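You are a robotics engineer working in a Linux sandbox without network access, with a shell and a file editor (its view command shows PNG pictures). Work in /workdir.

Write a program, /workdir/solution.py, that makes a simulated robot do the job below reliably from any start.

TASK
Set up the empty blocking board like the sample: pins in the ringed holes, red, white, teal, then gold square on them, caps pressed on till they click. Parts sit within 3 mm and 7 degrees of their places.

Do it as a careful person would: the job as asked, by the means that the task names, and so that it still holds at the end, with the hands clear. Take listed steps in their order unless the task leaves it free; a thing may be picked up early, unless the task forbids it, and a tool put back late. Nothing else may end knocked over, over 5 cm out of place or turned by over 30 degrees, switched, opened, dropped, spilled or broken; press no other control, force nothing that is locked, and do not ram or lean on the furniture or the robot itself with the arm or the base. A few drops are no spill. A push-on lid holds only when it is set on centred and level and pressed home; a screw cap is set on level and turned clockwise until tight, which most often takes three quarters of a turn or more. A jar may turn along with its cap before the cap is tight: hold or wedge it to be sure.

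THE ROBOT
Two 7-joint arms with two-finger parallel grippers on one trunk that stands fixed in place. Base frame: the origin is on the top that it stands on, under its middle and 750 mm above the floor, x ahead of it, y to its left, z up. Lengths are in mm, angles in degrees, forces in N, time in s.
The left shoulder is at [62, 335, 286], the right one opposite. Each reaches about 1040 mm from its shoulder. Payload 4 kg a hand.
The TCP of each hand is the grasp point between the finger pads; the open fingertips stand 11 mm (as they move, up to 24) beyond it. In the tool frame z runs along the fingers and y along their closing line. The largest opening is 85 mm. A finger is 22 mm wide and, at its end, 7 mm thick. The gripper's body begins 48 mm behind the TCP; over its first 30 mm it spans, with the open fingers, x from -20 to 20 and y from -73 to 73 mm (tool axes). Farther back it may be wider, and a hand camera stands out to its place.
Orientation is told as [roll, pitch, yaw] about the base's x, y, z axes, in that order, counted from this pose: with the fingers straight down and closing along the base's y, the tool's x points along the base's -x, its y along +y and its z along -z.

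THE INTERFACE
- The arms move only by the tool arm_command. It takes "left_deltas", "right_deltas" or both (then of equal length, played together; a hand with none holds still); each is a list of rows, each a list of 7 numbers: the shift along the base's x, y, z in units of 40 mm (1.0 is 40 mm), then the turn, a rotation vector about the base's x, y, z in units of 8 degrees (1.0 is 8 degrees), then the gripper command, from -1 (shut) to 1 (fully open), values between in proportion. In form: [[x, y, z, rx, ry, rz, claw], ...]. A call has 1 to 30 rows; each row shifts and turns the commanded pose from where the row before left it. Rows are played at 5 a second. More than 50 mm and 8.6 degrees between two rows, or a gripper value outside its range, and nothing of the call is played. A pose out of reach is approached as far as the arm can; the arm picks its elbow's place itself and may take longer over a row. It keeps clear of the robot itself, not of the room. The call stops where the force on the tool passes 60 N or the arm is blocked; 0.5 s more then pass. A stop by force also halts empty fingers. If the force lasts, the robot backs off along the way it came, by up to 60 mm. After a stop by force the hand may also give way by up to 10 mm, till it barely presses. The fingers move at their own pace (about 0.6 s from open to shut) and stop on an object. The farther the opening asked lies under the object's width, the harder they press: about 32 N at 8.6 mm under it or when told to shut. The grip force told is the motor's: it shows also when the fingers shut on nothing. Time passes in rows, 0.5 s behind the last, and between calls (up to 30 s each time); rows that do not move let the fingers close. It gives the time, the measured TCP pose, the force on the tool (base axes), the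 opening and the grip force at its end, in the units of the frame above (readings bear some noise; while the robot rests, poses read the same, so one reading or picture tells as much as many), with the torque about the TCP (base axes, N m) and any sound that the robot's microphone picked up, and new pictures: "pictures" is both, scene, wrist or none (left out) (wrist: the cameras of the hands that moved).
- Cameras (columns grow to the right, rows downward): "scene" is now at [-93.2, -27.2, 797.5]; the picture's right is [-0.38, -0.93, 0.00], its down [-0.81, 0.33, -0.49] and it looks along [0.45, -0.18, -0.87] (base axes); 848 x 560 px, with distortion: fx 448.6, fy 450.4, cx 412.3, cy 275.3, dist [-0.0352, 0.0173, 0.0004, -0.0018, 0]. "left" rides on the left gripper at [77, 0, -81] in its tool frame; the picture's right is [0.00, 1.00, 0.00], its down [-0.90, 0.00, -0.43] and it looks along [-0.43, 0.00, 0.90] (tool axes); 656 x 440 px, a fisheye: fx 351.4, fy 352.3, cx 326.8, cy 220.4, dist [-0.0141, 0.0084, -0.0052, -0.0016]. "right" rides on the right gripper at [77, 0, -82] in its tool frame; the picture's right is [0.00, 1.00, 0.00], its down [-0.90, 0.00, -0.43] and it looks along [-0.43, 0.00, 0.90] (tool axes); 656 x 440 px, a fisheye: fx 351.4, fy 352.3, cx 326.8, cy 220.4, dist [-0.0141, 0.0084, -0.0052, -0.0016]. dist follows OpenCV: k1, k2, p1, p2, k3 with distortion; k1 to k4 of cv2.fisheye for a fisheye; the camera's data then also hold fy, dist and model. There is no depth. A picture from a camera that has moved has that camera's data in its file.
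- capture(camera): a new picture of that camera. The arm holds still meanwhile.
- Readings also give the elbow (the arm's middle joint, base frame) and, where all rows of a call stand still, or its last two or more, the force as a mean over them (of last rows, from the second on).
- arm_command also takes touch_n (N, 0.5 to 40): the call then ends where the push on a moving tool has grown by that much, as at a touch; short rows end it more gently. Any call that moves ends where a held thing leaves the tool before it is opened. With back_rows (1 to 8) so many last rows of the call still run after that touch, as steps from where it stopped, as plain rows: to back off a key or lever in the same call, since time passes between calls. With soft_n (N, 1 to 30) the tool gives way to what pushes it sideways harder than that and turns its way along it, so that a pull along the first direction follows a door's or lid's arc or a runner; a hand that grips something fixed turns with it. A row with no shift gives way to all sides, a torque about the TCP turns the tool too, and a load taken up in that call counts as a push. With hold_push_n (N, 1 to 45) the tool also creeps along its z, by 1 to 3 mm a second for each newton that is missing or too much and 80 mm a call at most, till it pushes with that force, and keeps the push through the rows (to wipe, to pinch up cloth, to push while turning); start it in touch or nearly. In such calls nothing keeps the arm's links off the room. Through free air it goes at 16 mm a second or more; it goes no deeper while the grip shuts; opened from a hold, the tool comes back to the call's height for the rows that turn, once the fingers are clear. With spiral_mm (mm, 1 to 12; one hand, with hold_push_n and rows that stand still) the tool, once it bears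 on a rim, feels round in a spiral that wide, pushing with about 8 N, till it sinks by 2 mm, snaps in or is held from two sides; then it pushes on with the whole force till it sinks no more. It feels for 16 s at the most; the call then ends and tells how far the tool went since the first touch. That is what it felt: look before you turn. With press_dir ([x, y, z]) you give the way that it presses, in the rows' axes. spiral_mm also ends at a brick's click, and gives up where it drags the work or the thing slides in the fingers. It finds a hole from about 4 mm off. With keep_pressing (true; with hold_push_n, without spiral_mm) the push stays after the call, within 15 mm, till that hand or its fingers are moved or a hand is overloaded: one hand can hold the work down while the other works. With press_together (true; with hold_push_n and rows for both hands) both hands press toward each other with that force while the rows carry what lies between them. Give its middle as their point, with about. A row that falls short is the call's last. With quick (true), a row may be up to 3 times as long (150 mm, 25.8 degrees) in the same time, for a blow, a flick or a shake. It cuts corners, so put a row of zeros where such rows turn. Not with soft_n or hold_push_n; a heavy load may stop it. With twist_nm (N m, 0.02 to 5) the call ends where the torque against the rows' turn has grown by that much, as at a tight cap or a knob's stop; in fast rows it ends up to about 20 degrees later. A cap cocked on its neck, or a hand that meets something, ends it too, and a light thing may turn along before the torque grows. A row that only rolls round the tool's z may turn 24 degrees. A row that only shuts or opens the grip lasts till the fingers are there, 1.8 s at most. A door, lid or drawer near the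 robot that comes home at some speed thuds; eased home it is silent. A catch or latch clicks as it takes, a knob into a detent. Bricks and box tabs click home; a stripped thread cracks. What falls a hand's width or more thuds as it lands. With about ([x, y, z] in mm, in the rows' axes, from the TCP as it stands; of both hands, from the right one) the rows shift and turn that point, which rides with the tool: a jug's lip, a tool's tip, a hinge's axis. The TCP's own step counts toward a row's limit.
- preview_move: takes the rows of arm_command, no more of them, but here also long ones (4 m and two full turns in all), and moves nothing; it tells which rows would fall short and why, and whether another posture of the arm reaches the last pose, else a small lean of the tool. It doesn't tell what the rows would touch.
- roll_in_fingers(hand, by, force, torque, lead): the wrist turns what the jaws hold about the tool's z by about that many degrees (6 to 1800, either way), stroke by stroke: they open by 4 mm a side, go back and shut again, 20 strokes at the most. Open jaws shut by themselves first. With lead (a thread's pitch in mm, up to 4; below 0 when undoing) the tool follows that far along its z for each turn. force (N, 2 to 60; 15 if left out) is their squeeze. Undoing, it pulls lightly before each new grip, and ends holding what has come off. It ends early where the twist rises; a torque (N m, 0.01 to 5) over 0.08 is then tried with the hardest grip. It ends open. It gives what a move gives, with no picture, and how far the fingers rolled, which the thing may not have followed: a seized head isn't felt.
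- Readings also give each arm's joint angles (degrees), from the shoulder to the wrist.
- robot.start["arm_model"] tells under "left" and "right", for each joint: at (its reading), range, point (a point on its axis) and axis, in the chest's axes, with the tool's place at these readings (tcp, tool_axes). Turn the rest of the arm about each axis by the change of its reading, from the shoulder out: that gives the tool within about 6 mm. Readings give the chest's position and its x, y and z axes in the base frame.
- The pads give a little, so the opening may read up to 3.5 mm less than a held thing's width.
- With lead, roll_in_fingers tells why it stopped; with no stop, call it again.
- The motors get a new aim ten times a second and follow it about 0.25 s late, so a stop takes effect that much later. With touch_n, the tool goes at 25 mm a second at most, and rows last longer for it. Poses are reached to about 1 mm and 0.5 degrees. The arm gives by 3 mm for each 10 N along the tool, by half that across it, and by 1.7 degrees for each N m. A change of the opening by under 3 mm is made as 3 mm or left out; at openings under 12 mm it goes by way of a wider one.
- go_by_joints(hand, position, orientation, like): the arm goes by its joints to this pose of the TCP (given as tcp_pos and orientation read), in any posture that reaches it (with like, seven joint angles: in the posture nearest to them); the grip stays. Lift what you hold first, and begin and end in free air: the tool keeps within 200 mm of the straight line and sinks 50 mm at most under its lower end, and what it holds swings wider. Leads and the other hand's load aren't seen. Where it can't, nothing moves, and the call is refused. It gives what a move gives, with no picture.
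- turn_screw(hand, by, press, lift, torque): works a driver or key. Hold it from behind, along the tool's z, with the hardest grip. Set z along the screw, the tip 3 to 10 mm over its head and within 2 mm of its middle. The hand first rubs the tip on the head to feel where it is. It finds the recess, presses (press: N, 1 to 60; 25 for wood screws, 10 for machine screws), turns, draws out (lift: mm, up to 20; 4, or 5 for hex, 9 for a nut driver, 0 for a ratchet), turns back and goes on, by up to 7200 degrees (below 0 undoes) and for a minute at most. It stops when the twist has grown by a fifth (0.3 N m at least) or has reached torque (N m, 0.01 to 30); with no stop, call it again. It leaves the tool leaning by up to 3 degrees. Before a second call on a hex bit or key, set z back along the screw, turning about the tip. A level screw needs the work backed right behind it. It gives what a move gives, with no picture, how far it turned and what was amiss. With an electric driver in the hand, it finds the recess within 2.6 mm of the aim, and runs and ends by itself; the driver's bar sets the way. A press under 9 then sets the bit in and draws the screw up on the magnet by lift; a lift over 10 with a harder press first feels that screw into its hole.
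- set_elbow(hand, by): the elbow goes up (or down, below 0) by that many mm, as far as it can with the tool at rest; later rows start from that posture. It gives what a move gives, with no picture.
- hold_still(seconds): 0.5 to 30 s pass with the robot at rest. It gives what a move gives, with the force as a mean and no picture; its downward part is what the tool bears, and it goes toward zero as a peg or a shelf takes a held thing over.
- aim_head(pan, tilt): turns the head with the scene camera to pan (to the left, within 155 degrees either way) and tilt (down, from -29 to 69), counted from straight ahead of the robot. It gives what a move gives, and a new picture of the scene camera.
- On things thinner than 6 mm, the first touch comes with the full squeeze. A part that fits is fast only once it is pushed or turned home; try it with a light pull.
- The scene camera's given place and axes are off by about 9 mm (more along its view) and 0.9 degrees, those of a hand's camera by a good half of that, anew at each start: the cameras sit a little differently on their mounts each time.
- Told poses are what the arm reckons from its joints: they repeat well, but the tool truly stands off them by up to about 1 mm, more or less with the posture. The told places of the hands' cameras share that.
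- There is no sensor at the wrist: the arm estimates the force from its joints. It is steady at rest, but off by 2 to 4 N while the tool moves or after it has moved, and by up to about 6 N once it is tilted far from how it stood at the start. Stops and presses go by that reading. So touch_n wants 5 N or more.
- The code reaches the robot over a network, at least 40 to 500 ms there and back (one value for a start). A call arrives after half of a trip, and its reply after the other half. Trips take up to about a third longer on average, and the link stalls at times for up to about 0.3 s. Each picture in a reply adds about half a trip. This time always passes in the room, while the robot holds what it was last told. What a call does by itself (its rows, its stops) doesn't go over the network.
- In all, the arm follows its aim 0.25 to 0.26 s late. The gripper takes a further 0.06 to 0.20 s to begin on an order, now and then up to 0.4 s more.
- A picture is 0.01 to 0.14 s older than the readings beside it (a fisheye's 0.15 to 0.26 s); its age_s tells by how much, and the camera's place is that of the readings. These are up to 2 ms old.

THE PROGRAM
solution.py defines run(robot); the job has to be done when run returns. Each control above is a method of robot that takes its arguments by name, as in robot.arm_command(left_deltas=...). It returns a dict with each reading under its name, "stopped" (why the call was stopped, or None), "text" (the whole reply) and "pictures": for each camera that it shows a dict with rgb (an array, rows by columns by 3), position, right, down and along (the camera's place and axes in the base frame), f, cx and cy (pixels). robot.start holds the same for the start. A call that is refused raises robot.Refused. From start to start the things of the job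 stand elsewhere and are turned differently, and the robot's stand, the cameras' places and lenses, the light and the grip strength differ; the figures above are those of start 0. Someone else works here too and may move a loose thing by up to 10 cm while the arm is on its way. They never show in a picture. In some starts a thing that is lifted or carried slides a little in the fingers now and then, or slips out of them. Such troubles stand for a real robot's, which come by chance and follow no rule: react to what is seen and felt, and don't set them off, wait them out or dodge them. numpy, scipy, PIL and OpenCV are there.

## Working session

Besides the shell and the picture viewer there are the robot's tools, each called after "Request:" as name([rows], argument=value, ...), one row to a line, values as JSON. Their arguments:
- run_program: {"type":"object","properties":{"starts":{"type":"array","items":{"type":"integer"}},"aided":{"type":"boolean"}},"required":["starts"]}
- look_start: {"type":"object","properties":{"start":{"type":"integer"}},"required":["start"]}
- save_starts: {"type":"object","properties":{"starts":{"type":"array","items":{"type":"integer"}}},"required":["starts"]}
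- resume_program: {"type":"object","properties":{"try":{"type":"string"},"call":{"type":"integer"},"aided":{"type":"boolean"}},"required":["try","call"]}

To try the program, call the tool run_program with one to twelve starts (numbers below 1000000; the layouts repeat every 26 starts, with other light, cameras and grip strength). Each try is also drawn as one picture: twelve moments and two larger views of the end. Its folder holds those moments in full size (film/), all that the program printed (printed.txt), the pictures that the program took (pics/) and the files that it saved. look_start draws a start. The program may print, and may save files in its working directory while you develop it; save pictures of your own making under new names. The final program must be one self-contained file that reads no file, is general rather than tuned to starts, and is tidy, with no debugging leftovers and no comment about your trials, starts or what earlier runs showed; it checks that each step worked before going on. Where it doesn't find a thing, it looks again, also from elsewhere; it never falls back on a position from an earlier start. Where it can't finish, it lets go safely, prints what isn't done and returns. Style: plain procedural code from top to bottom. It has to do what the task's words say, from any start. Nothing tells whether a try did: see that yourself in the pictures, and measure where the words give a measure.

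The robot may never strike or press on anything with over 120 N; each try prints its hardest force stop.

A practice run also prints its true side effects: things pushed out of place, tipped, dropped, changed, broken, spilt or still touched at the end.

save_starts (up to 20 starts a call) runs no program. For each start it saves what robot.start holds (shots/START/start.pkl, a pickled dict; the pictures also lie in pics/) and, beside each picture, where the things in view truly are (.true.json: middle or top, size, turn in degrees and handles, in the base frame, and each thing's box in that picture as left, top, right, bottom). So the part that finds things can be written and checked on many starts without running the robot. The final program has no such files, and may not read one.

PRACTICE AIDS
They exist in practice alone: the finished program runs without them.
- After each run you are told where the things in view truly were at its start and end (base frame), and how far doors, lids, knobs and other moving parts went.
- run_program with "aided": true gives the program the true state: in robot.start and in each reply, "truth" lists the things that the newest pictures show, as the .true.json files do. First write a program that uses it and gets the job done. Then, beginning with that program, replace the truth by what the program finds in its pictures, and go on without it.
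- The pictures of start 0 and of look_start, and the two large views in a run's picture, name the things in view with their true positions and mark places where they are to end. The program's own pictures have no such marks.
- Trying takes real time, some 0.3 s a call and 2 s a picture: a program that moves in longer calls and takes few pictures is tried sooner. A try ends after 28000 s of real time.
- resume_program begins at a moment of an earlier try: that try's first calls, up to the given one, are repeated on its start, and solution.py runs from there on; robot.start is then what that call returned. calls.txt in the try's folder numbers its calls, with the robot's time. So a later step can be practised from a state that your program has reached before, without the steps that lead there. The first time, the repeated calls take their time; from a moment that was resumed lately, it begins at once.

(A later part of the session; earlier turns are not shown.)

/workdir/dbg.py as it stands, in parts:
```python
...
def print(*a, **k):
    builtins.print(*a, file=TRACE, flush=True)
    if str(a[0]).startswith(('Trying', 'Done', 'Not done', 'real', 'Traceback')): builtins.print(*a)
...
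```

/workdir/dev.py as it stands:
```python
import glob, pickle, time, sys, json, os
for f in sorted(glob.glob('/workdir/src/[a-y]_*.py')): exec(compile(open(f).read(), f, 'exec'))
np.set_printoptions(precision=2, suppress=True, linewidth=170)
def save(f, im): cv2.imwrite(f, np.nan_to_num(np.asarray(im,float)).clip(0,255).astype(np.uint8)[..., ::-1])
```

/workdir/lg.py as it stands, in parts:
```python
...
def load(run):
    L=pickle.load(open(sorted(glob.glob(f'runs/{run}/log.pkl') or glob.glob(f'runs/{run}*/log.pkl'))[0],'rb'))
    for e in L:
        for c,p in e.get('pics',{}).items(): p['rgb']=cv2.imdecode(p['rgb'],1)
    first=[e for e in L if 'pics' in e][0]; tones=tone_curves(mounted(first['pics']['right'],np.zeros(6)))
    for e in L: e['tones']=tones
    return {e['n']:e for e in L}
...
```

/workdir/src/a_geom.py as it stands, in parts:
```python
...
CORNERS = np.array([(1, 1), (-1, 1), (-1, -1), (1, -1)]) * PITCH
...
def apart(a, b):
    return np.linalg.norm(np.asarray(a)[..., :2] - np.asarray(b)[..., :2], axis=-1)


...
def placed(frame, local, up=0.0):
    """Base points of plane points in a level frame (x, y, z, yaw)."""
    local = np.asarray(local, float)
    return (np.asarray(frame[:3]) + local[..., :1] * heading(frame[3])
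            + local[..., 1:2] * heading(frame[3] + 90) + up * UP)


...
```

Request:
run_program(starts=[612,729,1024,721], aided=true)

```text
start 612: the program ran to its end; ended at 1217 s after 808 calls; force stops 0; side effects: none; picture: runs/042_start612/film.png
truly, at the start (base frame, mm): blocking board middle [387.0, -139.0, 11.0], turned -47.0 degrees; blocking pin middle [475.0, -22.0, 36.0], turned 41.0 degrees; blocking pin middle [509.0, 7.0, 36.0], turned 41.0 degrees; blocking pin middle [542.0, 37.0, 36.0], turned 41.0 degrees; blocking pin middle [576.0, 67.0, 36.0], turned 41.0 degrees; granny square middle [186.0, -360.0, 19.0], turned 49.0 degrees; granny square middle [313.0, -352.0, 19.0], turned 49.0 degrees; granny square middle [254.0, -419.0, 19.0], turned 49.0 degrees; granny square middle [246.0, -292.0, 19.0], turned 49.0 degrees; pin cap middle [573.0, -74.0, 7.0], turned -174.0 degrees; pin cap middle [514.0, -140.0, 7.0], turned -107.0 degrees; pin cap middle [552.0, -164.0, 7.0], turned -107.0 degrees; pin cap middle [431.0, -259.0, 7.0], turned -36.0 degrees; pin rack middle [525.0, 22.0, 10.0], turned 41.0 degrees; kitchen scale tare button middle [559.0, 197.0, 19.0], slid to -0.0 (shut 0.0, open 2.0); rubber stamp middle [382.0, 28.0, 39.0], turned 45.0 degrees
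truly, at the end (base frame, mm): blocking board middle [388.0, -140.0, 11.0], turned -47.0 degrees; blocking pin middle [387.0, -167.0, 38.0], turned 42.0 degrees; blocking pin middle [415.0, -141.0, 38.0], turned 41.0 degrees; blocking pin middle [361.0, -139.0, 38.0], turned 41.0 degrees; blocking pin middle [389.0, -113.0, 38.0], turned 39.0 degrees; granny square middle [387.0, -139.0, 25.0], turned 44.0 degrees; granny square middle [388.0, -139.0, 31.0], turned 43.0 degrees; granny square middle [389.0, -139.0, 37.0], turned 43.0 degrees; granny square middle [388.0, -139.0, 43.0], turned 43.0 degrees; pin cap middle [361.0, -139.0, 70.0], turned 116.0 degrees; pin cap middle [387.0, -166.0, 69.0], turned 116.0 degrees; pin cap middle [414.0, -141.0, 70.0], turned 105.0 degrees; pin cap middle [389.0, -113.0, 69.0], turned -67.0 degrees; zero key middle [260.0, -72.0, 25.0], slid to -0.0 (shut 0.0, open 2.0); count key middle [232.0, -100.0, 25.0], slid to -0.0 (shut 0.0, open 2.0); rubber stamp middle [382.0, 28.0, 39.0], turned 45.0 degrees
truly, parts that move: kitchen scale tare button slides from 0 (shut) to 2 (open) mm: -0 at the start, -0 to -0 on the way, -0 at the end; zero key slides from 0 (shut) to 2 (open) mm: -0 at the start, -0 to -0 on the way, -0 at the end; count key slides from 0 (shut) to 2 (open) mm: -0 at the start, -0 to -0 on the way, -0 at the end; press lever turns from 0 (shut) to 65 (open) degrees: -0 at the start, -0 to -0 on the way, -0 at the end
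blockers [(0, 2)]
Trying again: the cap did not go onto its pin.
Trying again: there is no place on the rack for the cap.
Trying again: there is no place on the rack for the cap.
Trying again: the cap did not go onto its pin.
Done: the board is set up like the sample.
real 2009

start 729: the program ran to its end; ended at 915 s after 577 calls; force stops 0; side effects: none; picture: runs/042_start729/film.png
truly, at the start (base frame, mm): blocking board middle [401.0, -162.0, 11.0], turned 23.0 degrees; blocking pin middle [506.0, -68.0, 36.0], turned 31.0 degrees; blocking pin middle [545.0, -45.0, 36.0], turned 31.0 degrees; blocking pin middle [583.0, -22.0, 36.0], turned 31.0 degrees; blocking pin middle [622.0, 2.0, 36.0], turned 31.0 degrees; granny square middle [232.0, -386.0, 19.0], turned 60.0 degrees; granny square middle [355.0, -354.0, 19.0], turned 60.0 degrees; granny square middle [310.0, -432.0, 19.0], turned 60.0 degrees; granny square middle [277.0, -309.0, 19.0], turned 60.0 degrees; pin cap middle [447.0, -299.0, 7.0], turned 66.0 degrees; pin cap middle [436.0, -18.0, 7.0], turned -99.0 degrees; pin cap middle [672.0, 66.0, 7.0], turned -5.0 degrees; pin cap middle [702.0, -29.0, 7.0], turned -80.0 degrees; rubber stamp middle [382.0, 28.0, 39.0], turned 45.0 degrees; pin rack middle [564.0, -33.0, 10.0], turned 31.0 degrees; kitchen scale tare button middle [559.0, 197.0, 19.0], slid to -0.0 (shut 0.0, open 2.0)
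truly, at the end (base frame, mm): blocking board middle [402.0, -163.0, 11.0], turned 22.0 degrees; blocking pin middle [426.0, -173.0, 38.0], turned 31.0 degrees; blocking pin middle [391.0, -188.0, 38.0], turned 60.0 degrees; blocking pin middle [412.0, -138.0, 38.0], turned 31.0 degrees; blocking pin middle [377.0, -153.0, 38.0], turned 31.0 degrees; granny square middle [402.0, -163.0, 25.0], turned 23.0 degrees; granny square middle [402.0, -162.0, 31.0], turned 112.0 degrees; granny square middle [402.0, -163.0, 37.0], turned 112.0 degrees; granny square middle [402.0, -163.0, 43.0], turned 22.0 degrees; pin cap middle [412.0, -138.0, 69.0], turned -160.0 degrees; pin cap middle [426.0, -173.0, 69.0], turned 108.0 degrees; pin cap middle [391.0, -188.0, 70.0], turned 150.0 degrees; pin cap middle [377.0, -153.0, 69.0], turned -161.0 degrees; zero key middle [260.0, -72.0, 25.0], slid to -0.0 (shut 0.0, open 2.0); count key middle [232.0, -100.0, 25.0], slid to -0.0 (shut 0.0, open 2.0); rubber stamp middle [382.0, 28.0, 39.0], turned 45.0 degrees
truly, parts that move: kitchen scale tare button slides from 0 (shut) to 2 (open) mm: -0 at the start, -0 to -0 on the way, -0 at the end; press lever turns from 0 (shut) to 65 (open) degrees: -0 at the start, -0 to -0 on the way, -0 at the end; zero key slides from 0 (shut) to 2 (open) mm: -0 at the start, -0 to -0 on the way, -0 at the end; count key slides from 0 (shut) to 2 (open) mm: -0 at the start, -0 to -0 on the way, -0 at the end
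blockers [(0, 2)]
Trying again: the cap no longer lies there.
Trying again: the cap did not go onto its pin.
Done: the board is set up like the sample.
real 1463

start 1024: the program ran to its end; ended at 865 s after 614 calls; force stops 0; side effects: none; picture: runs/042_start1024/film.png
truly, at the start (base frame, mm): blocking board middle [406.0, -210.0, 11.0], turned 136.0 degrees; blocking pin middle [477.0, -78.0, 36.0], turned 53.0 degrees; blocking pin middle [504.0, -42.0, 36.0], turned 53.0 degrees; blocking pin middle [531.0, -6.0, 36.0], turned 53.0 degrees; blocking pin middle [558.0, 30.0, 36.0], turned 53.0 degrees; granny square middle [219.0, -365.0, 19.0], turned 65.0 degrees; granny square middle [339.0, -321.0, 19.0], turned 65.0 degrees; granny square middle [301.0, -403.0, 19.0], turned 65.0 degrees; granny square middle [257.0, -283.0, 19.0], turned 65.0 degrees; pin cap middle [482.0, 46.0, 7.0], turned 58.0 degrees; pin cap middle [634.0, -25.0, 7.0], turned 60.0 degrees; pin cap middle [468.0, -148.0, 7.0], turned -81.0 degrees; pin cap middle [671.0, 62.0, 7.0], turned -14.0 degrees; rubber stamp middle [382.0, 28.0, 39.0], turned 45.0 degrees; kitchen scale middle [460.0, 219.0, 9.0], turned 45.0 degrees; kitchen scale tare button middle [559.0, 197.0, 19.0], slid to -0.0 (shut 0.0, open 2.0)
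truly, at the end (base frame, mm): blocking board middle [406.0, -210.0, 11.0], turned 136.0 degrees; blocking pin middle [433.0, -210.0, 38.0], turned 56.0 degrees; blocking pin middle [406.0, -237.0, 38.0], turned 56.0 degrees; blocking pin middle [406.0, -183.0, 38.0], turned 55.0 degrees; blocking pin middle [379.0, -210.0, 38.0], turned 56.0 degrees; granny square middle [407.0, -210.0, 25.0], turned 46.0 degrees; granny square middle [407.0, -210.0, 31.0], turned 136.0 degrees; granny square middle [407.0, -210.0, 37.0], turned 136.0 degrees; granny square middle [407.0, -209.0, 43.0], turned 136.0 degrees; pin cap middle [406.0, -237.0, 69.0], turned 103.0 degrees; pin cap middle [433.0, -210.0, 69.0], turned 145.0 degrees; pin cap middle [406.0, -183.0, 69.0], turned -167.0 degrees; pin cap middle [379.0, -210.0, 70.0], turned 149.0 degrees; zero key middle [260.0, -72.0, 25.0], slid to -0.0 (shut 0.0, open 2.0); count key middle [232.0, -100.0, 25.0], slid to -0.0 (shut 0.0, open 2.0); drying stand middle [279.0, -343.0, 8.0], turned 65.0 degrees
truly, parts that move: kitchen scale tare button slides from 0 (shut) to 2 (open) mm: -0 at the start, -0 to -0 on the way, -0 at the end; press lever turns from 0 (shut) to 65 (open) degrees: -0 at the start, -0 to -0 on the way, -0 at the end; zero key slides from 0 (shut) to 2 (open) mm: -0 at the start, -0 to -0 on the way, -0 at the end; count key slides from 0 (shut) to 2 (open) mm: -0 at the start, -0 to -0 on the way, -0 at the end
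blockers [(0, 2)]
Trying again: the cap did not go onto its pin.
Done: the board is set up like the sample.
real 1476

start 721: the program ran to its end; ended at 808 s after 530 calls; force stops 0; side effects: none; picture: runs/042_start721/film.png
truly, at the start (base frame, mm): blocking board middle [441.0, -250.0, 11.0], turned 139.0 degrees; blocking pin middle [536.0, -120.0, 36.0], turned 82.0 degrees; blocking pin middle [542.0, -75.0, 36.0], turned 82.0 degrees; blocking pin middle [549.0, -31.0, 36.0], turned 82.0 degrees; blocking pin middle [555.0, 14.0, 36.0], turned 82.0 degrees; granny square middle [189.0, -344.0, 19.0], turned 63.0 degrees; granny square middle [310.0, -303.0, 19.0], turned 63.0 degrees; granny square middle [270.0, -384.0, 19.0], turned 63.0 degrees; granny square middle [230.0, -263.0, 19.0], turned 63.0 degrees; pin cap middle [369.0, -85.0, 7.0], turned -32.0 degrees; pin cap middle [590.0, -171.0, 7.0], turned -40.0 degrees; pin cap middle [465.0, 25.0, 7.0], turned 178.0 degrees; pin cap middle [478.0, -157.0, 7.0], turned -131.0 degrees; rubber stamp middle [382.0, 28.0, 39.0], turned 45.0 degrees; zero key middle [260.0, -72.0, 25.0], slid to -0.0 (shut 0.0, open 2.0); count key middle [232.0, -100.0, 25.0], slid to -0.0 (shut 0.0, open 2.0)
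truly, at the end (base frame, mm): blocking board middle [442.0, -250.0, 11.0], turned 139.0 degrees; blocking pin middle [469.0, -249.0, 38.0], turned 106.0 degrees; blocking pin middle [444.0, -277.0, 38.0], turned 106.0 degrees; blocking pin middle [441.0, -223.0, 38.0], turned 82.0 degrees; blocking pin middle [415.0, -252.0, 38.0], turned 82.0 degrees; granny square middle [442.0, -250.0, 25.0], turned -41.0 degrees; granny square middle [442.0, -250.0, 31.0], turned -41.0 degrees; granny square middle [443.0, -250.0, 37.0], turned 139.0 degrees; granny square middle [443.0, -250.0, 43.0], turned 139.0 degrees; pin cap middle [469.0, -249.0, 69.0], turned 134.0 degrees; pin cap middle [444.0, -277.0, 70.0], turned 138.0 degrees; pin cap middle [415.0, -252.0, 69.0], turned 137.0 degrees; pin cap middle [443.0, -223.0, 69.0], turned -83.0 degrees; pin rack middle [546.0, -53.0, 10.0], turned 82.0 degrees; drying stand middle [250.0, -324.0, 8.0], turned 63.0 degrees; zero key middle [260.0, -72.0, 25.0], slid to -0.0 (shut 0.0, open 2.0)
truly, parts that move: zero key slides from 0 (shut) to 2 (open) mm: -0 at the start, -0 to -0 on the way, -0 at the end; count key slides from 0 (shut) to 2 (open) mm: -0 at the start, -0 to -0 on the way, -0 at the end; press ram slides from 0 (shut) to 24 (open) mm: -0 at the start, -0 to -0 on the way, -0 at the end; kitchen scale tare button slides from 0 (shut) to 2 (open) mm: -0 at the start, -0 to -0 on the way, -0 at the end; press lever turns from 0 (shut) to 65 (open) degrees: -0 at the start, -0 to -0 on the way, -0 at the end
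blockers [(0, 2)]
Trying again: the cap did not go onto its pin.
Done: the board is set up like the sample.
real 1312
```

```bash
cd /workdir; python final.py >/dev/null; cat > t46.py <<'E'
from lg import *
rows=[]
for d in sorted(glob.glob('runs/04[0-2]_start*'))+sorted(glob.glob('runs/036_start*')):
    L=pickle.load(open(d+'/log.pkl','rb'))
    e=[e for e in L if e['reply'].get('truth')][-1]
    T=e['reply']['truth']
    if not rows: print([t for t in T if t['name'] in('pin cap','blocking board')][:2])
    b=[t for t in T if t['name']=='blocking board']
    if not b: continue
    key='middle'
    b=b[0]; fr=np.r_[b[key],[v for k,v in b.items() if 'turn' in k or 'yaw' in k][0]]
    holes=placed(fr,CORNERS)
    out=[]
    for name in ('blocking pin','pin cap'):
        out.append([round(float(apart(holes,np.array(t[key],float)).min()),1) for t in T if t['name']==name])
    out.append([round(float(apart(fr,np.array(t[key],float))),1) for t in T if t['name']=='granny square'])
    rows.append(out); print(d[5:],*out)
E
python t46.py; n=$(grep -n -m1 "no place on the rack" runs/042_start612/trace.txt | cut -d: -f1); sed -n "$((n-16)),$((n+1))p" runs/042_start612/trace.txt | cut -c1-150; grep -E "^(lay|left|Trying)" runs/042_start612/trace.txt | cut -c1-120
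```

```text
[{'name': 'blocking board', 'centre': [401.0, -163.0, 11.0], 'size': [110.0, 110.0, 22.0], 'yaw': 23.0, 'tilt': 0, 'foot_top_z': [0.0, 22.0]}, {'name': 'pin cap', 'centre': [426.0, -174.0, 69.0], 'size': [14.0, 14.0, 17.0], 'yaw': 145.0, 'tilt': 0, 'foot_top_z': [60.0, 77.0]}]
lay 24 [525.09  23.77  27.  ] [  0.   -45.   107.76] [  0.   -45.   147.77] [3]
  #619 take_cap/put_on_rack/travel t 934.0 [541.3, 12.4, 58.7] [-0.1, -44.9, 148.0] F [0.2, 1.5, 1.9] w 12.8 14.3 J [16, 77, -10, 34, -25, 98, -50]   
  #620 put_on_rack/feel/push t 935.9 [541.7, 12.9, 45.8] [-0.1, -44.9, 147.9] F [0.7, 1.6, 4.6] w 12.8 14.0 J [16, 78, -10, 34, -25, 98, -50] stopped 
  #621 put_on_rack/feel/push t 937.0 [541.7, 12.8, 45.8] [-0.1, -44.9, 147.9] F [0.3, 0.8, 4.6] w 12.8 14.6 J [16, 78, -10, 34, -25, 98, -50] stopped 
  #624 find_rack/look_at/travel t 940.8 [504.4, 47.6, 117.8] [-0.1, 24.1, 131.5] F [-1.2, -1.3, -0.5] w 12.8 14.4 J [64, 51, 22, 71, 8, 64, -101]   
  #625 capture find_rack/look_at/look
rack 0.9196210503578186 [525.02  23.61  20.    41.3 ] 1.0057803468208093
  #627 take_cap/put_on_rack/travel t 945.1 [530.4, 4.6, 104.1] [0.0, -45.0, 107.8] F [1.2, 3.4, 0.3] w 12.8 13.7 J [7, 53, -12, 83, -44, 57, -58]   
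  #628 capture take_cap/put_on_rack/look
lay 24 [491.21  -6.09  27.  ] [  0.   -45.   107.76] [  0.   -45.   147.46] [3]
  #631 take_cap/put_on_rack/travel t 948.5 [507.9, -17.0, 58.2] [0.3, -45.2, 147.1] F [0.2, 0.9, 1.4] w 12.8 14.1 J [13, 70, -11, 52, -24, 89, -46]   
  #632 put_on_rack/feel/push t 950.4 [508.0, -17.3, 45.7] [0.2, -45.2, 147.1] F [1.5, 1.9, 2.4] w 12.8 13.4 J [13, 71, -11, 52, -24, 89, -45] stopped 
  #633 put_on_rack/feel/push t 951.6 [508.1, -17.5, 45.7] [0.3, -45.2, 147.1] F [1.2, 1.8, 2.5] w 12.8 14.4 J [13, 71, -11, 52, -24, 89, -45] stopped 
  #636 find_rack/look_at/travel t 955.4 [503.9, 47.0, 117.8] [-0.1, 24.0, 131.5] F [-1.2, 0.0, -1.3] w 12.8 14.2 J [63, 51, 21, 71, 8, 64, -101]   
  #637 capture find_rack/look_at/look
rack 0.8771353363990784 [525.1   23.9   20.    41.26] 1.0057803468208093
Trying again: there is no place on the rack for the cap.
  #639 take_cap/put_on_rack/travel t 959.8 [531.3, 5.9, 104.5] [0.3, -44.9, 107.5] F [0.4, 3.0, 2.2] w 12.8 13.8 J [6, 53, -12, 83, -43, 57, -58]   
lay 24 [524.74  23.48  27.  ] [  0.     0.   287.76] [  0.     0.   287.76] [0]
lay 16 [558.6   53.12  27.  ] [  0.     0.   287.76] [  0.     0.   288.01] [0]
left -1.074218126414479 
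lay 16 [558.6   53.12  27.  ] [  0.     0.   287.76] [  0.     0.   288.01] [0]
left -1.5693891033864702 
lay 16 [558.6   53.12  27.  ] [  0.     0.   287.76] [  0.     0.   288.01] [0]
left -1.839930921172055 
left 21.41580691701833 
Trying again: the cap did not go onto its pin.
lay 24 [524.74  23.48  27.  ] [  0.   -45.   107.76] [  0.   -45.   147.76] [3]
lay 24 [525.09  23.77  27.  ] [  0.   -45.   107.76] [  0.   -45.   147.77] [3]
lay 24 [491.21  -6.09  27.  ] [  0.   -45.   107.76] [  0.   -45.   147.46] [3]
Trying again: there is no place on the rack for the cap.
lay 24 [491.27  -5.78  27.  ] [  0.   -45.   107.76] [  0.   -45.   132.49] [4]
lay 24 [525.04  23.8   27.  ] [  0.   -45.   107.76] [  0.   -45.   132.77] [4]
lay 24 [558.93  53.44  27.  ] [  0.   -45.   107.76] [  0.   -45.   133.01] [4]
Trying again: there is no place on the rack for the cap.
left 5.61539310816309 
Trying again: the cap did not go onto its pin.
lay 24 [491.39  -5.58  27.  ] [  0.   -45.   107.79] [  0.  -45.  132.5] [4]
left 2.24256306202399 Traceback (most recent call last):
  File "/workdir/t46.py", line 11, in <module>
    b=b[0]; fr=np.r_[b[key],[v for k,v in b.items() if 'turn' in k or 'yaw' in k][0]]
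                     ~^^^^^
KeyError: 'middle'
```

```bash
cd /workdir && ls && wc -l solution.py && grep -n "put_on_rack" -A45 src/r_caps.py | sed -n 1,110p
```

```text
cam0.py
cams.npy
capd.py
cape.py
caps.pkl
capv.py
crop.py
dbg.py
dev.py
e1.py
e10.py
e11.py
e12.py
e13.py
e2.py
e3.py
e4.py
e5.py
e6.py
e7.py
e8.py
e9.py
ed.py
ends.pkl
ends2.pkl
ends3.pkl
ev.sh
evv.py
final.py
full.py
inhand.py
lay.pkl
lg.py
lib0.py
mk.sh
mkcaps.py
mont.py
moved.py
newcap.py
old
p1.py
pics
pinh.py
pr.sh
q1.py
r514.pkl
rods.pkl
runs
shots
show.py
slant.pkl
slant2.pkl
solution.py
src
start0
stats.py
summ.py
surv.pkl
t1.py
t10.py
t11.py
t12.py
t13.py
t14.py
t15.py
t16.py
t17.py
t18.py
t19.py
t2.py
t20.py
t21.py
t22.py
t23.py
t24.py
t25.py
t26.py
t27.py
t28.py
t29.py
t3.py
t30.py
t31.py
t32.py
t33.py
t34.py
t35.py
t36.py
t37.py
t38.py
t39.py
t4.py
t40.py
t41.py
t42.py
t43.py
t44.py
t45.py
t46.py
t5.py
t6.py
t7.py
t8.py
t9.py
tcap.py
tcap2.py
texp.py
tflip.py
tflip2.py
theld.py
tik.py
trace.txt
trod.py
tsq.py
tsq2.py
1960 solution.py
145:def put_on_rack():
146-    """Lay the held cap on a free part of the rack. Gives its middle and the way to its closed end."""
147-    roll, pitch, yaw = S['over']
148-    lies = bearing(tool_axes(S['over']) @ S['axis'])
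149-    for _ in range(3):
150-        travel(*raised(holding_at(placed(S['rack'], (0, 0), CAP_R), S['over'], S['point']), 70))
151-        cam = look()
152-        check_held()
153-        plans = []
154-        for cost, rest, way in rack_places():
155-            if bare_wood(cam, rest):
156-                end = holding_at(rest, stance(yaw + way - lies, pitch, roll), S['point'])
157-                plans.append((min(cost, 5) + abs(wrap(way - lies)) / 60, [end]))
158-        if plans:
159-            end, = roomiest(plans)
160-            print('lay', len(plans), end[0] + tool_axes(end[1]) @ S['point'], S['over'], end[1], crowding([end]))
161-            travel(*raised(end, 24))
162-            feel(end[0] - 2 * UP, 5, 3.5)
163-            if S['at'][2] < end[0][2] + 11:
164-                release(CAP_OPEN)
165-                middle = end[0] + tool_axes(end[1]) @ S['point']
166-                S['caps'].insert(0, middle)
167-                move(S['aim'][0] + 22 * UP, pace=11)
168-                return middle, S['axes'] @ S['axis']
169-            S['failed'].append(end)
170-        find_rack()
171-    raise Missed('there is no place on the rack for the cap')
172-
173-
174-def take_cap():
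175-    """Get a cap into the hand so that it is upright in the attitude for mounting; a lying one goes by way of the rack."""
176-    if not still_held():
177-        set_opening(CAP_OPEN)
178-        middle, axis = find_cap()
179-        if axis[2]:
180-            take_standing(middle)
181-        else:
182-            take_lying(middle, axis)
183-    for attempt in range(3):
184-        if S['upright']:
185-            return
186:        middle, axis = put_on_rack()
187-        travel(*viewpoint(middle, stance(azimuth(middle) + 70, 15), 62.0))
188-        cam = look()
189-        S['views'].append(cam)
190-        cap = measure_cap([cam], middle, bearing(axis) + np.arange(-40, 41, 10), 14)
191-        if cap is None or cap[1][2]:
192-            raise Missed('the cap does not lie on the rack as it was laid')
193-        pose = slant_pose(cap[0], bearing(cap[1]))
194-        print('slant', cap[0], bearing(cap[1]), strain(*pose), slant_costs([pose])[0], rack_places()[0])
195-        if slant_costs([pose])[0] < rack_places()[0][0] + 2 + attempt:
196-            grasp_cap(pose, *cap, pose[1])
197-        else:
198-            S['failed'].append(pose)
199-            take_lying(*cap)
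200-    if not S['upright']:
201-        raise Missed('the cap does not lie the right way')
202-
203-
204-def mount_cap():
205-    """Set a cap on the bare pin that is farthest ahead of the hand."""
206-    take_cap()
207-    attitude = slant_attitude()
208-    forward = -heading(attitude[2])
209-    cam = view_board(lambda: holding_at(np.r_[(S['board'][:3] - 74 * forward)[:2], TALLEST + 24], attitude, S['point']))
210-    meant = S['at'] + S['axes'] @ S['point']
211-    middle, _, share = match_cap([cam], meant, [UP], 9)
212-    print('in hand', (middle - meant) @ np.array([forward, np.cross(UP, forward)]).T, share)
213-    if share > 0.1:
214-        S['point'] = (middle - S['at']) @ S['axes']
215-    # If this attempt fails, the next one lays the cap down and takes it anew.
216-    S['upright'] = False
217-    if shows_hole(cam, middle):
218-        S['axis'] = -S['axis']
219-        raise Missed('the cap is upside down')
220-    corner = max(S['bare'], key=lambda k: pin_tops()[k] @ forward)
221-    mouth = pin_tops()[corner] + CAP_HALF * UP
222-    move(*holding_at(mouth + 22 * UP, attitude, S['point']))
223-    if thread(mouth, attitude, 5, 1.3):
224-        feel(S['aim'][0] - 7 * UP, 5, 1.5)
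225-    print('left', (S['at'] + S['axes'] @ S['point'])[2] - CAP_SEATED, S['sounds'])
226-    if (S['at'] + S['axes'] @ S['point'])[2] > CAP_SEATED + 4.5 and 'snap' not in S['sounds']:
227-        # In shadow the hole of an upturned cap may not show, so the cap is tried the other way up.
228-        S['axis'] = -S['axis']
229-        raise Missed('the cap did not go onto its pin')
230-    release(CAP_OPEN)
231-    S['bare'].remove(corner)
```

```bash
cd /workdir && cat t46.py && ls runs | tail -30
```

```text
from lg import *
rows=[]
for d in sorted(glob.glob('runs/04[0-2]_start*'))+sorted(glob.glob('runs/036_start*')):
    L=pickle.load(open(d+'/log.pkl','rb'))
    e=[e for e in L if e['reply'].get('truth')][-1]
    T=e['reply']['truth']
    if not rows: print([t for t in T if t['name'] in('pin cap','blocking board')][:2])
    b=[t for t in T if t['name']=='blocking board']
    if not b: continue
    key='middle'
    b=b[0]; fr=np.r_[b[key],[v for k,v in b.items() if 'turn' in k or 'yaw' in k][0]]
    holes=placed(fr,CORNERS)
    out=[]
    for name in ('blocking pin','pin cap'):
        out.append([round(float(apart(holes,np.array(t[key],float)).min()),1) for t in T if t['name']==name])
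    out.append([round(float(apart(fr,np.array(t[key],float))),1) for t in T if t['name']=='granny square'])
    rows.append(out); print(d[5:],*out)
038_start721
038_start722
038_start723
038_start724
039_start725
039_start726
039_start727
039_start728
039_start729
039_start730
039_start731
039_start732
039_start733
039_start734
039_start735
039_start736
040_start729
040_start735
041_start1024
041_start1045
041_start609
041_start612
041_start716
041_start720
041_start729
041_start735
042_start1024
042_start612
042_start721
042_start729
```

```bash
cd /workdir && sed -i "s/key='middle'/key='centre'/" t46.py && sed -i "s/rows.append(out)/out.append([t['tilt'] for t in T if t['name'] in ('blocking pin','pin cap')]); rows.append(out)/" t46.py && python t46.py 2>&1 | cut -c1-260
```

```text
[{'name': 'blocking board', 'centre': [401.0, -163.0, 11.0], 'size': [110.0, 110.0, 22.0], 'yaw': 23.0, 'tilt': 0, 'foot_top_z': [0.0, 22.0]}, {'name': 'pin cap', 'centre': [426.0, -174.0, 69.0], 'size': [14.0, 14.0, 17.0], 'yaw': 145.0, 'tilt': 0, 'foot_top_z
040_start729 [0.9, 0.1, 0.9, 0.9] [0.9, 0.1, 0.9, 0.9] [0.0, 0.0, 1.4, 1.0] [0, 0, 0, 0, 0, 0, 0, 0]
040_start735 [0.7, 0.7, 0.5, 0.8] [0.7, 0.5, 0.8, 0.7] [0.0, 0.0, 1.0, 1.0] [0, 0, 0, 0, 0, 0, 0, 0]
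041_start1024 [0.5, 0.5, 0.5, 0.5] [0.5, 0.5, 0.5, 0.5] [1.0, 1.0, 1.0, 1.0] [0, 0, 0, 0, 0, 0, 0, 0]
041_start1045 [0.1, 0.1, 0.9, 0.1] [0.9, 0.1, 0.1, 0.1] [0.0, 0.0, 0.0, 1.0] [0, 0, 0, 0, 0, 0, 0, 0]
041_start609 [0.3, 0.3, 0.8, 0.3] [0.8, 0.3, 0.3, 0.3] [1.0, 1.0, 0.0, 0.0] [0, 0, 0, 0, 0, 0, 0, 0]
041_start612 [0.9, 0.2, 1.3, 0.9] [0.2, 0.9, 0.9, 1.3] [0.0, 1.0, 1.0, 0.0] [0, 0, 0, 0, 0, 0, 0, 0]
041_start716 [0.2, 0.2, 0.2, 0.2] [0.2, 1.1, 0.2, 0.2] [1.0, 1.0, 1.0, 1.4] [0, 0, 1, 1, 1, 1, 0, 0]
041_start720 [0.5, 0.6, 0.5, 0.5] [0.5, 0.6, 0.5, 0.5] [1.0, 1.0, 1.0, 1.0] [0, 0, 0, 0, 0, 0, 0, 0]
041_start729 [0.9, 0.1, 0.9, 0.1] [185.6, 223.8, 0.1, 0.9] [1.0, 0.0, 1.4, 1.4] [0, 0, 0, 0, 90, 0, 0, 0]
041_start735 [0.8, 0.5, 1.0, 0.5] [0.5, 0.5, 1.0, 0.8] [1.0, 1.0, 1.4, 1.0] [0, 0, 0, 0, 0, 0, 0, 0]
042_start1024 [0.5, 0.5, 0.5, 0.5] [0.5, 0.5, 0.5, 0.5] [1.0, 1.0, 1.0, 1.4] [0, 0, 0, 0, 0, 0, 0, 0]
042_start612 [0.2, 0.2, 0.2, 0.2] [0.2, 0.9, 0.9, 0.2] [1.4, 1.0, 1.4, 1.0] [0, 0, 0, 0, 0, 0, 0, 0]
042_start721 [0.9, 0.2, 0.9, 0.2] [0.9, 0.2, 0.2, 2.9] [0.0, 0.0, 1.0, 1.0] [0, 0, 2, 0, 0, 0, 0, 2]
042_start729 [0.9, 0.6, 0.6, 0.6] [0.6, 0.9, 0.6, 0.6] [0.0, 1.0, 0.0, 0.0] [0, 0, 0, 0, 0, 0, 0, 0]
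036_start1003 [0.2, 1.0, 0.2, 0.2] [0.2, 1.0, 0.2, 0.2] [0.0, 0.0, 0.0, 1.0] [0, 0, 0, 0, 0, 0, 0, 0]
036_start1024 [0.5, 0.5, 1.5, 0.5] [0.5, 2.7, 0.5, 0.5] [0.0, 0.0, 1.0, 1.0] [0, 0, 2, 0, 0, 2, 0, 0]
036_start1025 [0.3, 0.3, 0.3, 0.3] [0.3, 0.3, 0.3, 0.3] [0.0, 1.0, 1.0, 1.0] [0, 0, 0, 0, 0, 0, 0, 0]
036_start1045 [0.1, 0.1, 0.1, 0.1] [0.1, 0.1, 0.1, 0.1] [1.0, 0.0, 0.0, 1.0] [0, 0, 0, 0, 0, 0, 0, 0]
036_start1046 [0.6, 0.6, 0.6, 0.6] [0.6, 0.6, 0.6, 0.6] [1.0, 0.0, 0.0, 1.0] [0, 0, 1, 0, 0, 0, 1, 0]
036_start1053 [0.9, 0.8, 0.2, 0.2] [0.8, 0.9, 0.2, 0.2] [0.0, 1.0, 0.0, 0.0] [0, 0, 0, 0, 0, 0, 0, 0]
036_start1065 [0.6, 0.8, 0.6, 0.6] [0.6, 0.6, 0.8, 0.6] [1.4, 0.0, 0.0, 1.0] [0, 0, 0, 0, 0, 0, 0, 0]
036_start1066 [0.4, 0.9, 0.6, 1.0] [0.4, 0.6, 1.0, 0.9] [1.0, 0.0, 0.0, 0.0] [0, 0, 0, 0, 0, 0, 0, 0]
036_start1072 [0.6, 0.8, 0.6, 0.6] [0.8, 0.6, 0.6, 0.6] [1.0, 1.0, 1.0] [0, 0, 0, 1, 0, 0, 0, 1]
036_start1073 [0.7, 1.0, 0.5, 0.8] [1.0, 0.8, 0.5, 0.7] [1.0, 1.0, 0.0, 0.0] [0, 0, 0, 0, 0, 0, 0, 0]
036_start609 [0.3, 0.3, 0.3, 0.8] [0.8, 0.3, 0.3, 0.3] [1.0, 1.0, 1.0, 1.0] [0, 0, 0, 0, 0, 0, 0, 0]
036_start612 [0.2, 0.2, 0.9, 1.1] [1.1, 0.2, 0.2, 0.2] [1.0, 1.0, 1.0, 1.0] [0, 0, 1, 2, 2, 0, 1, 0]
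```

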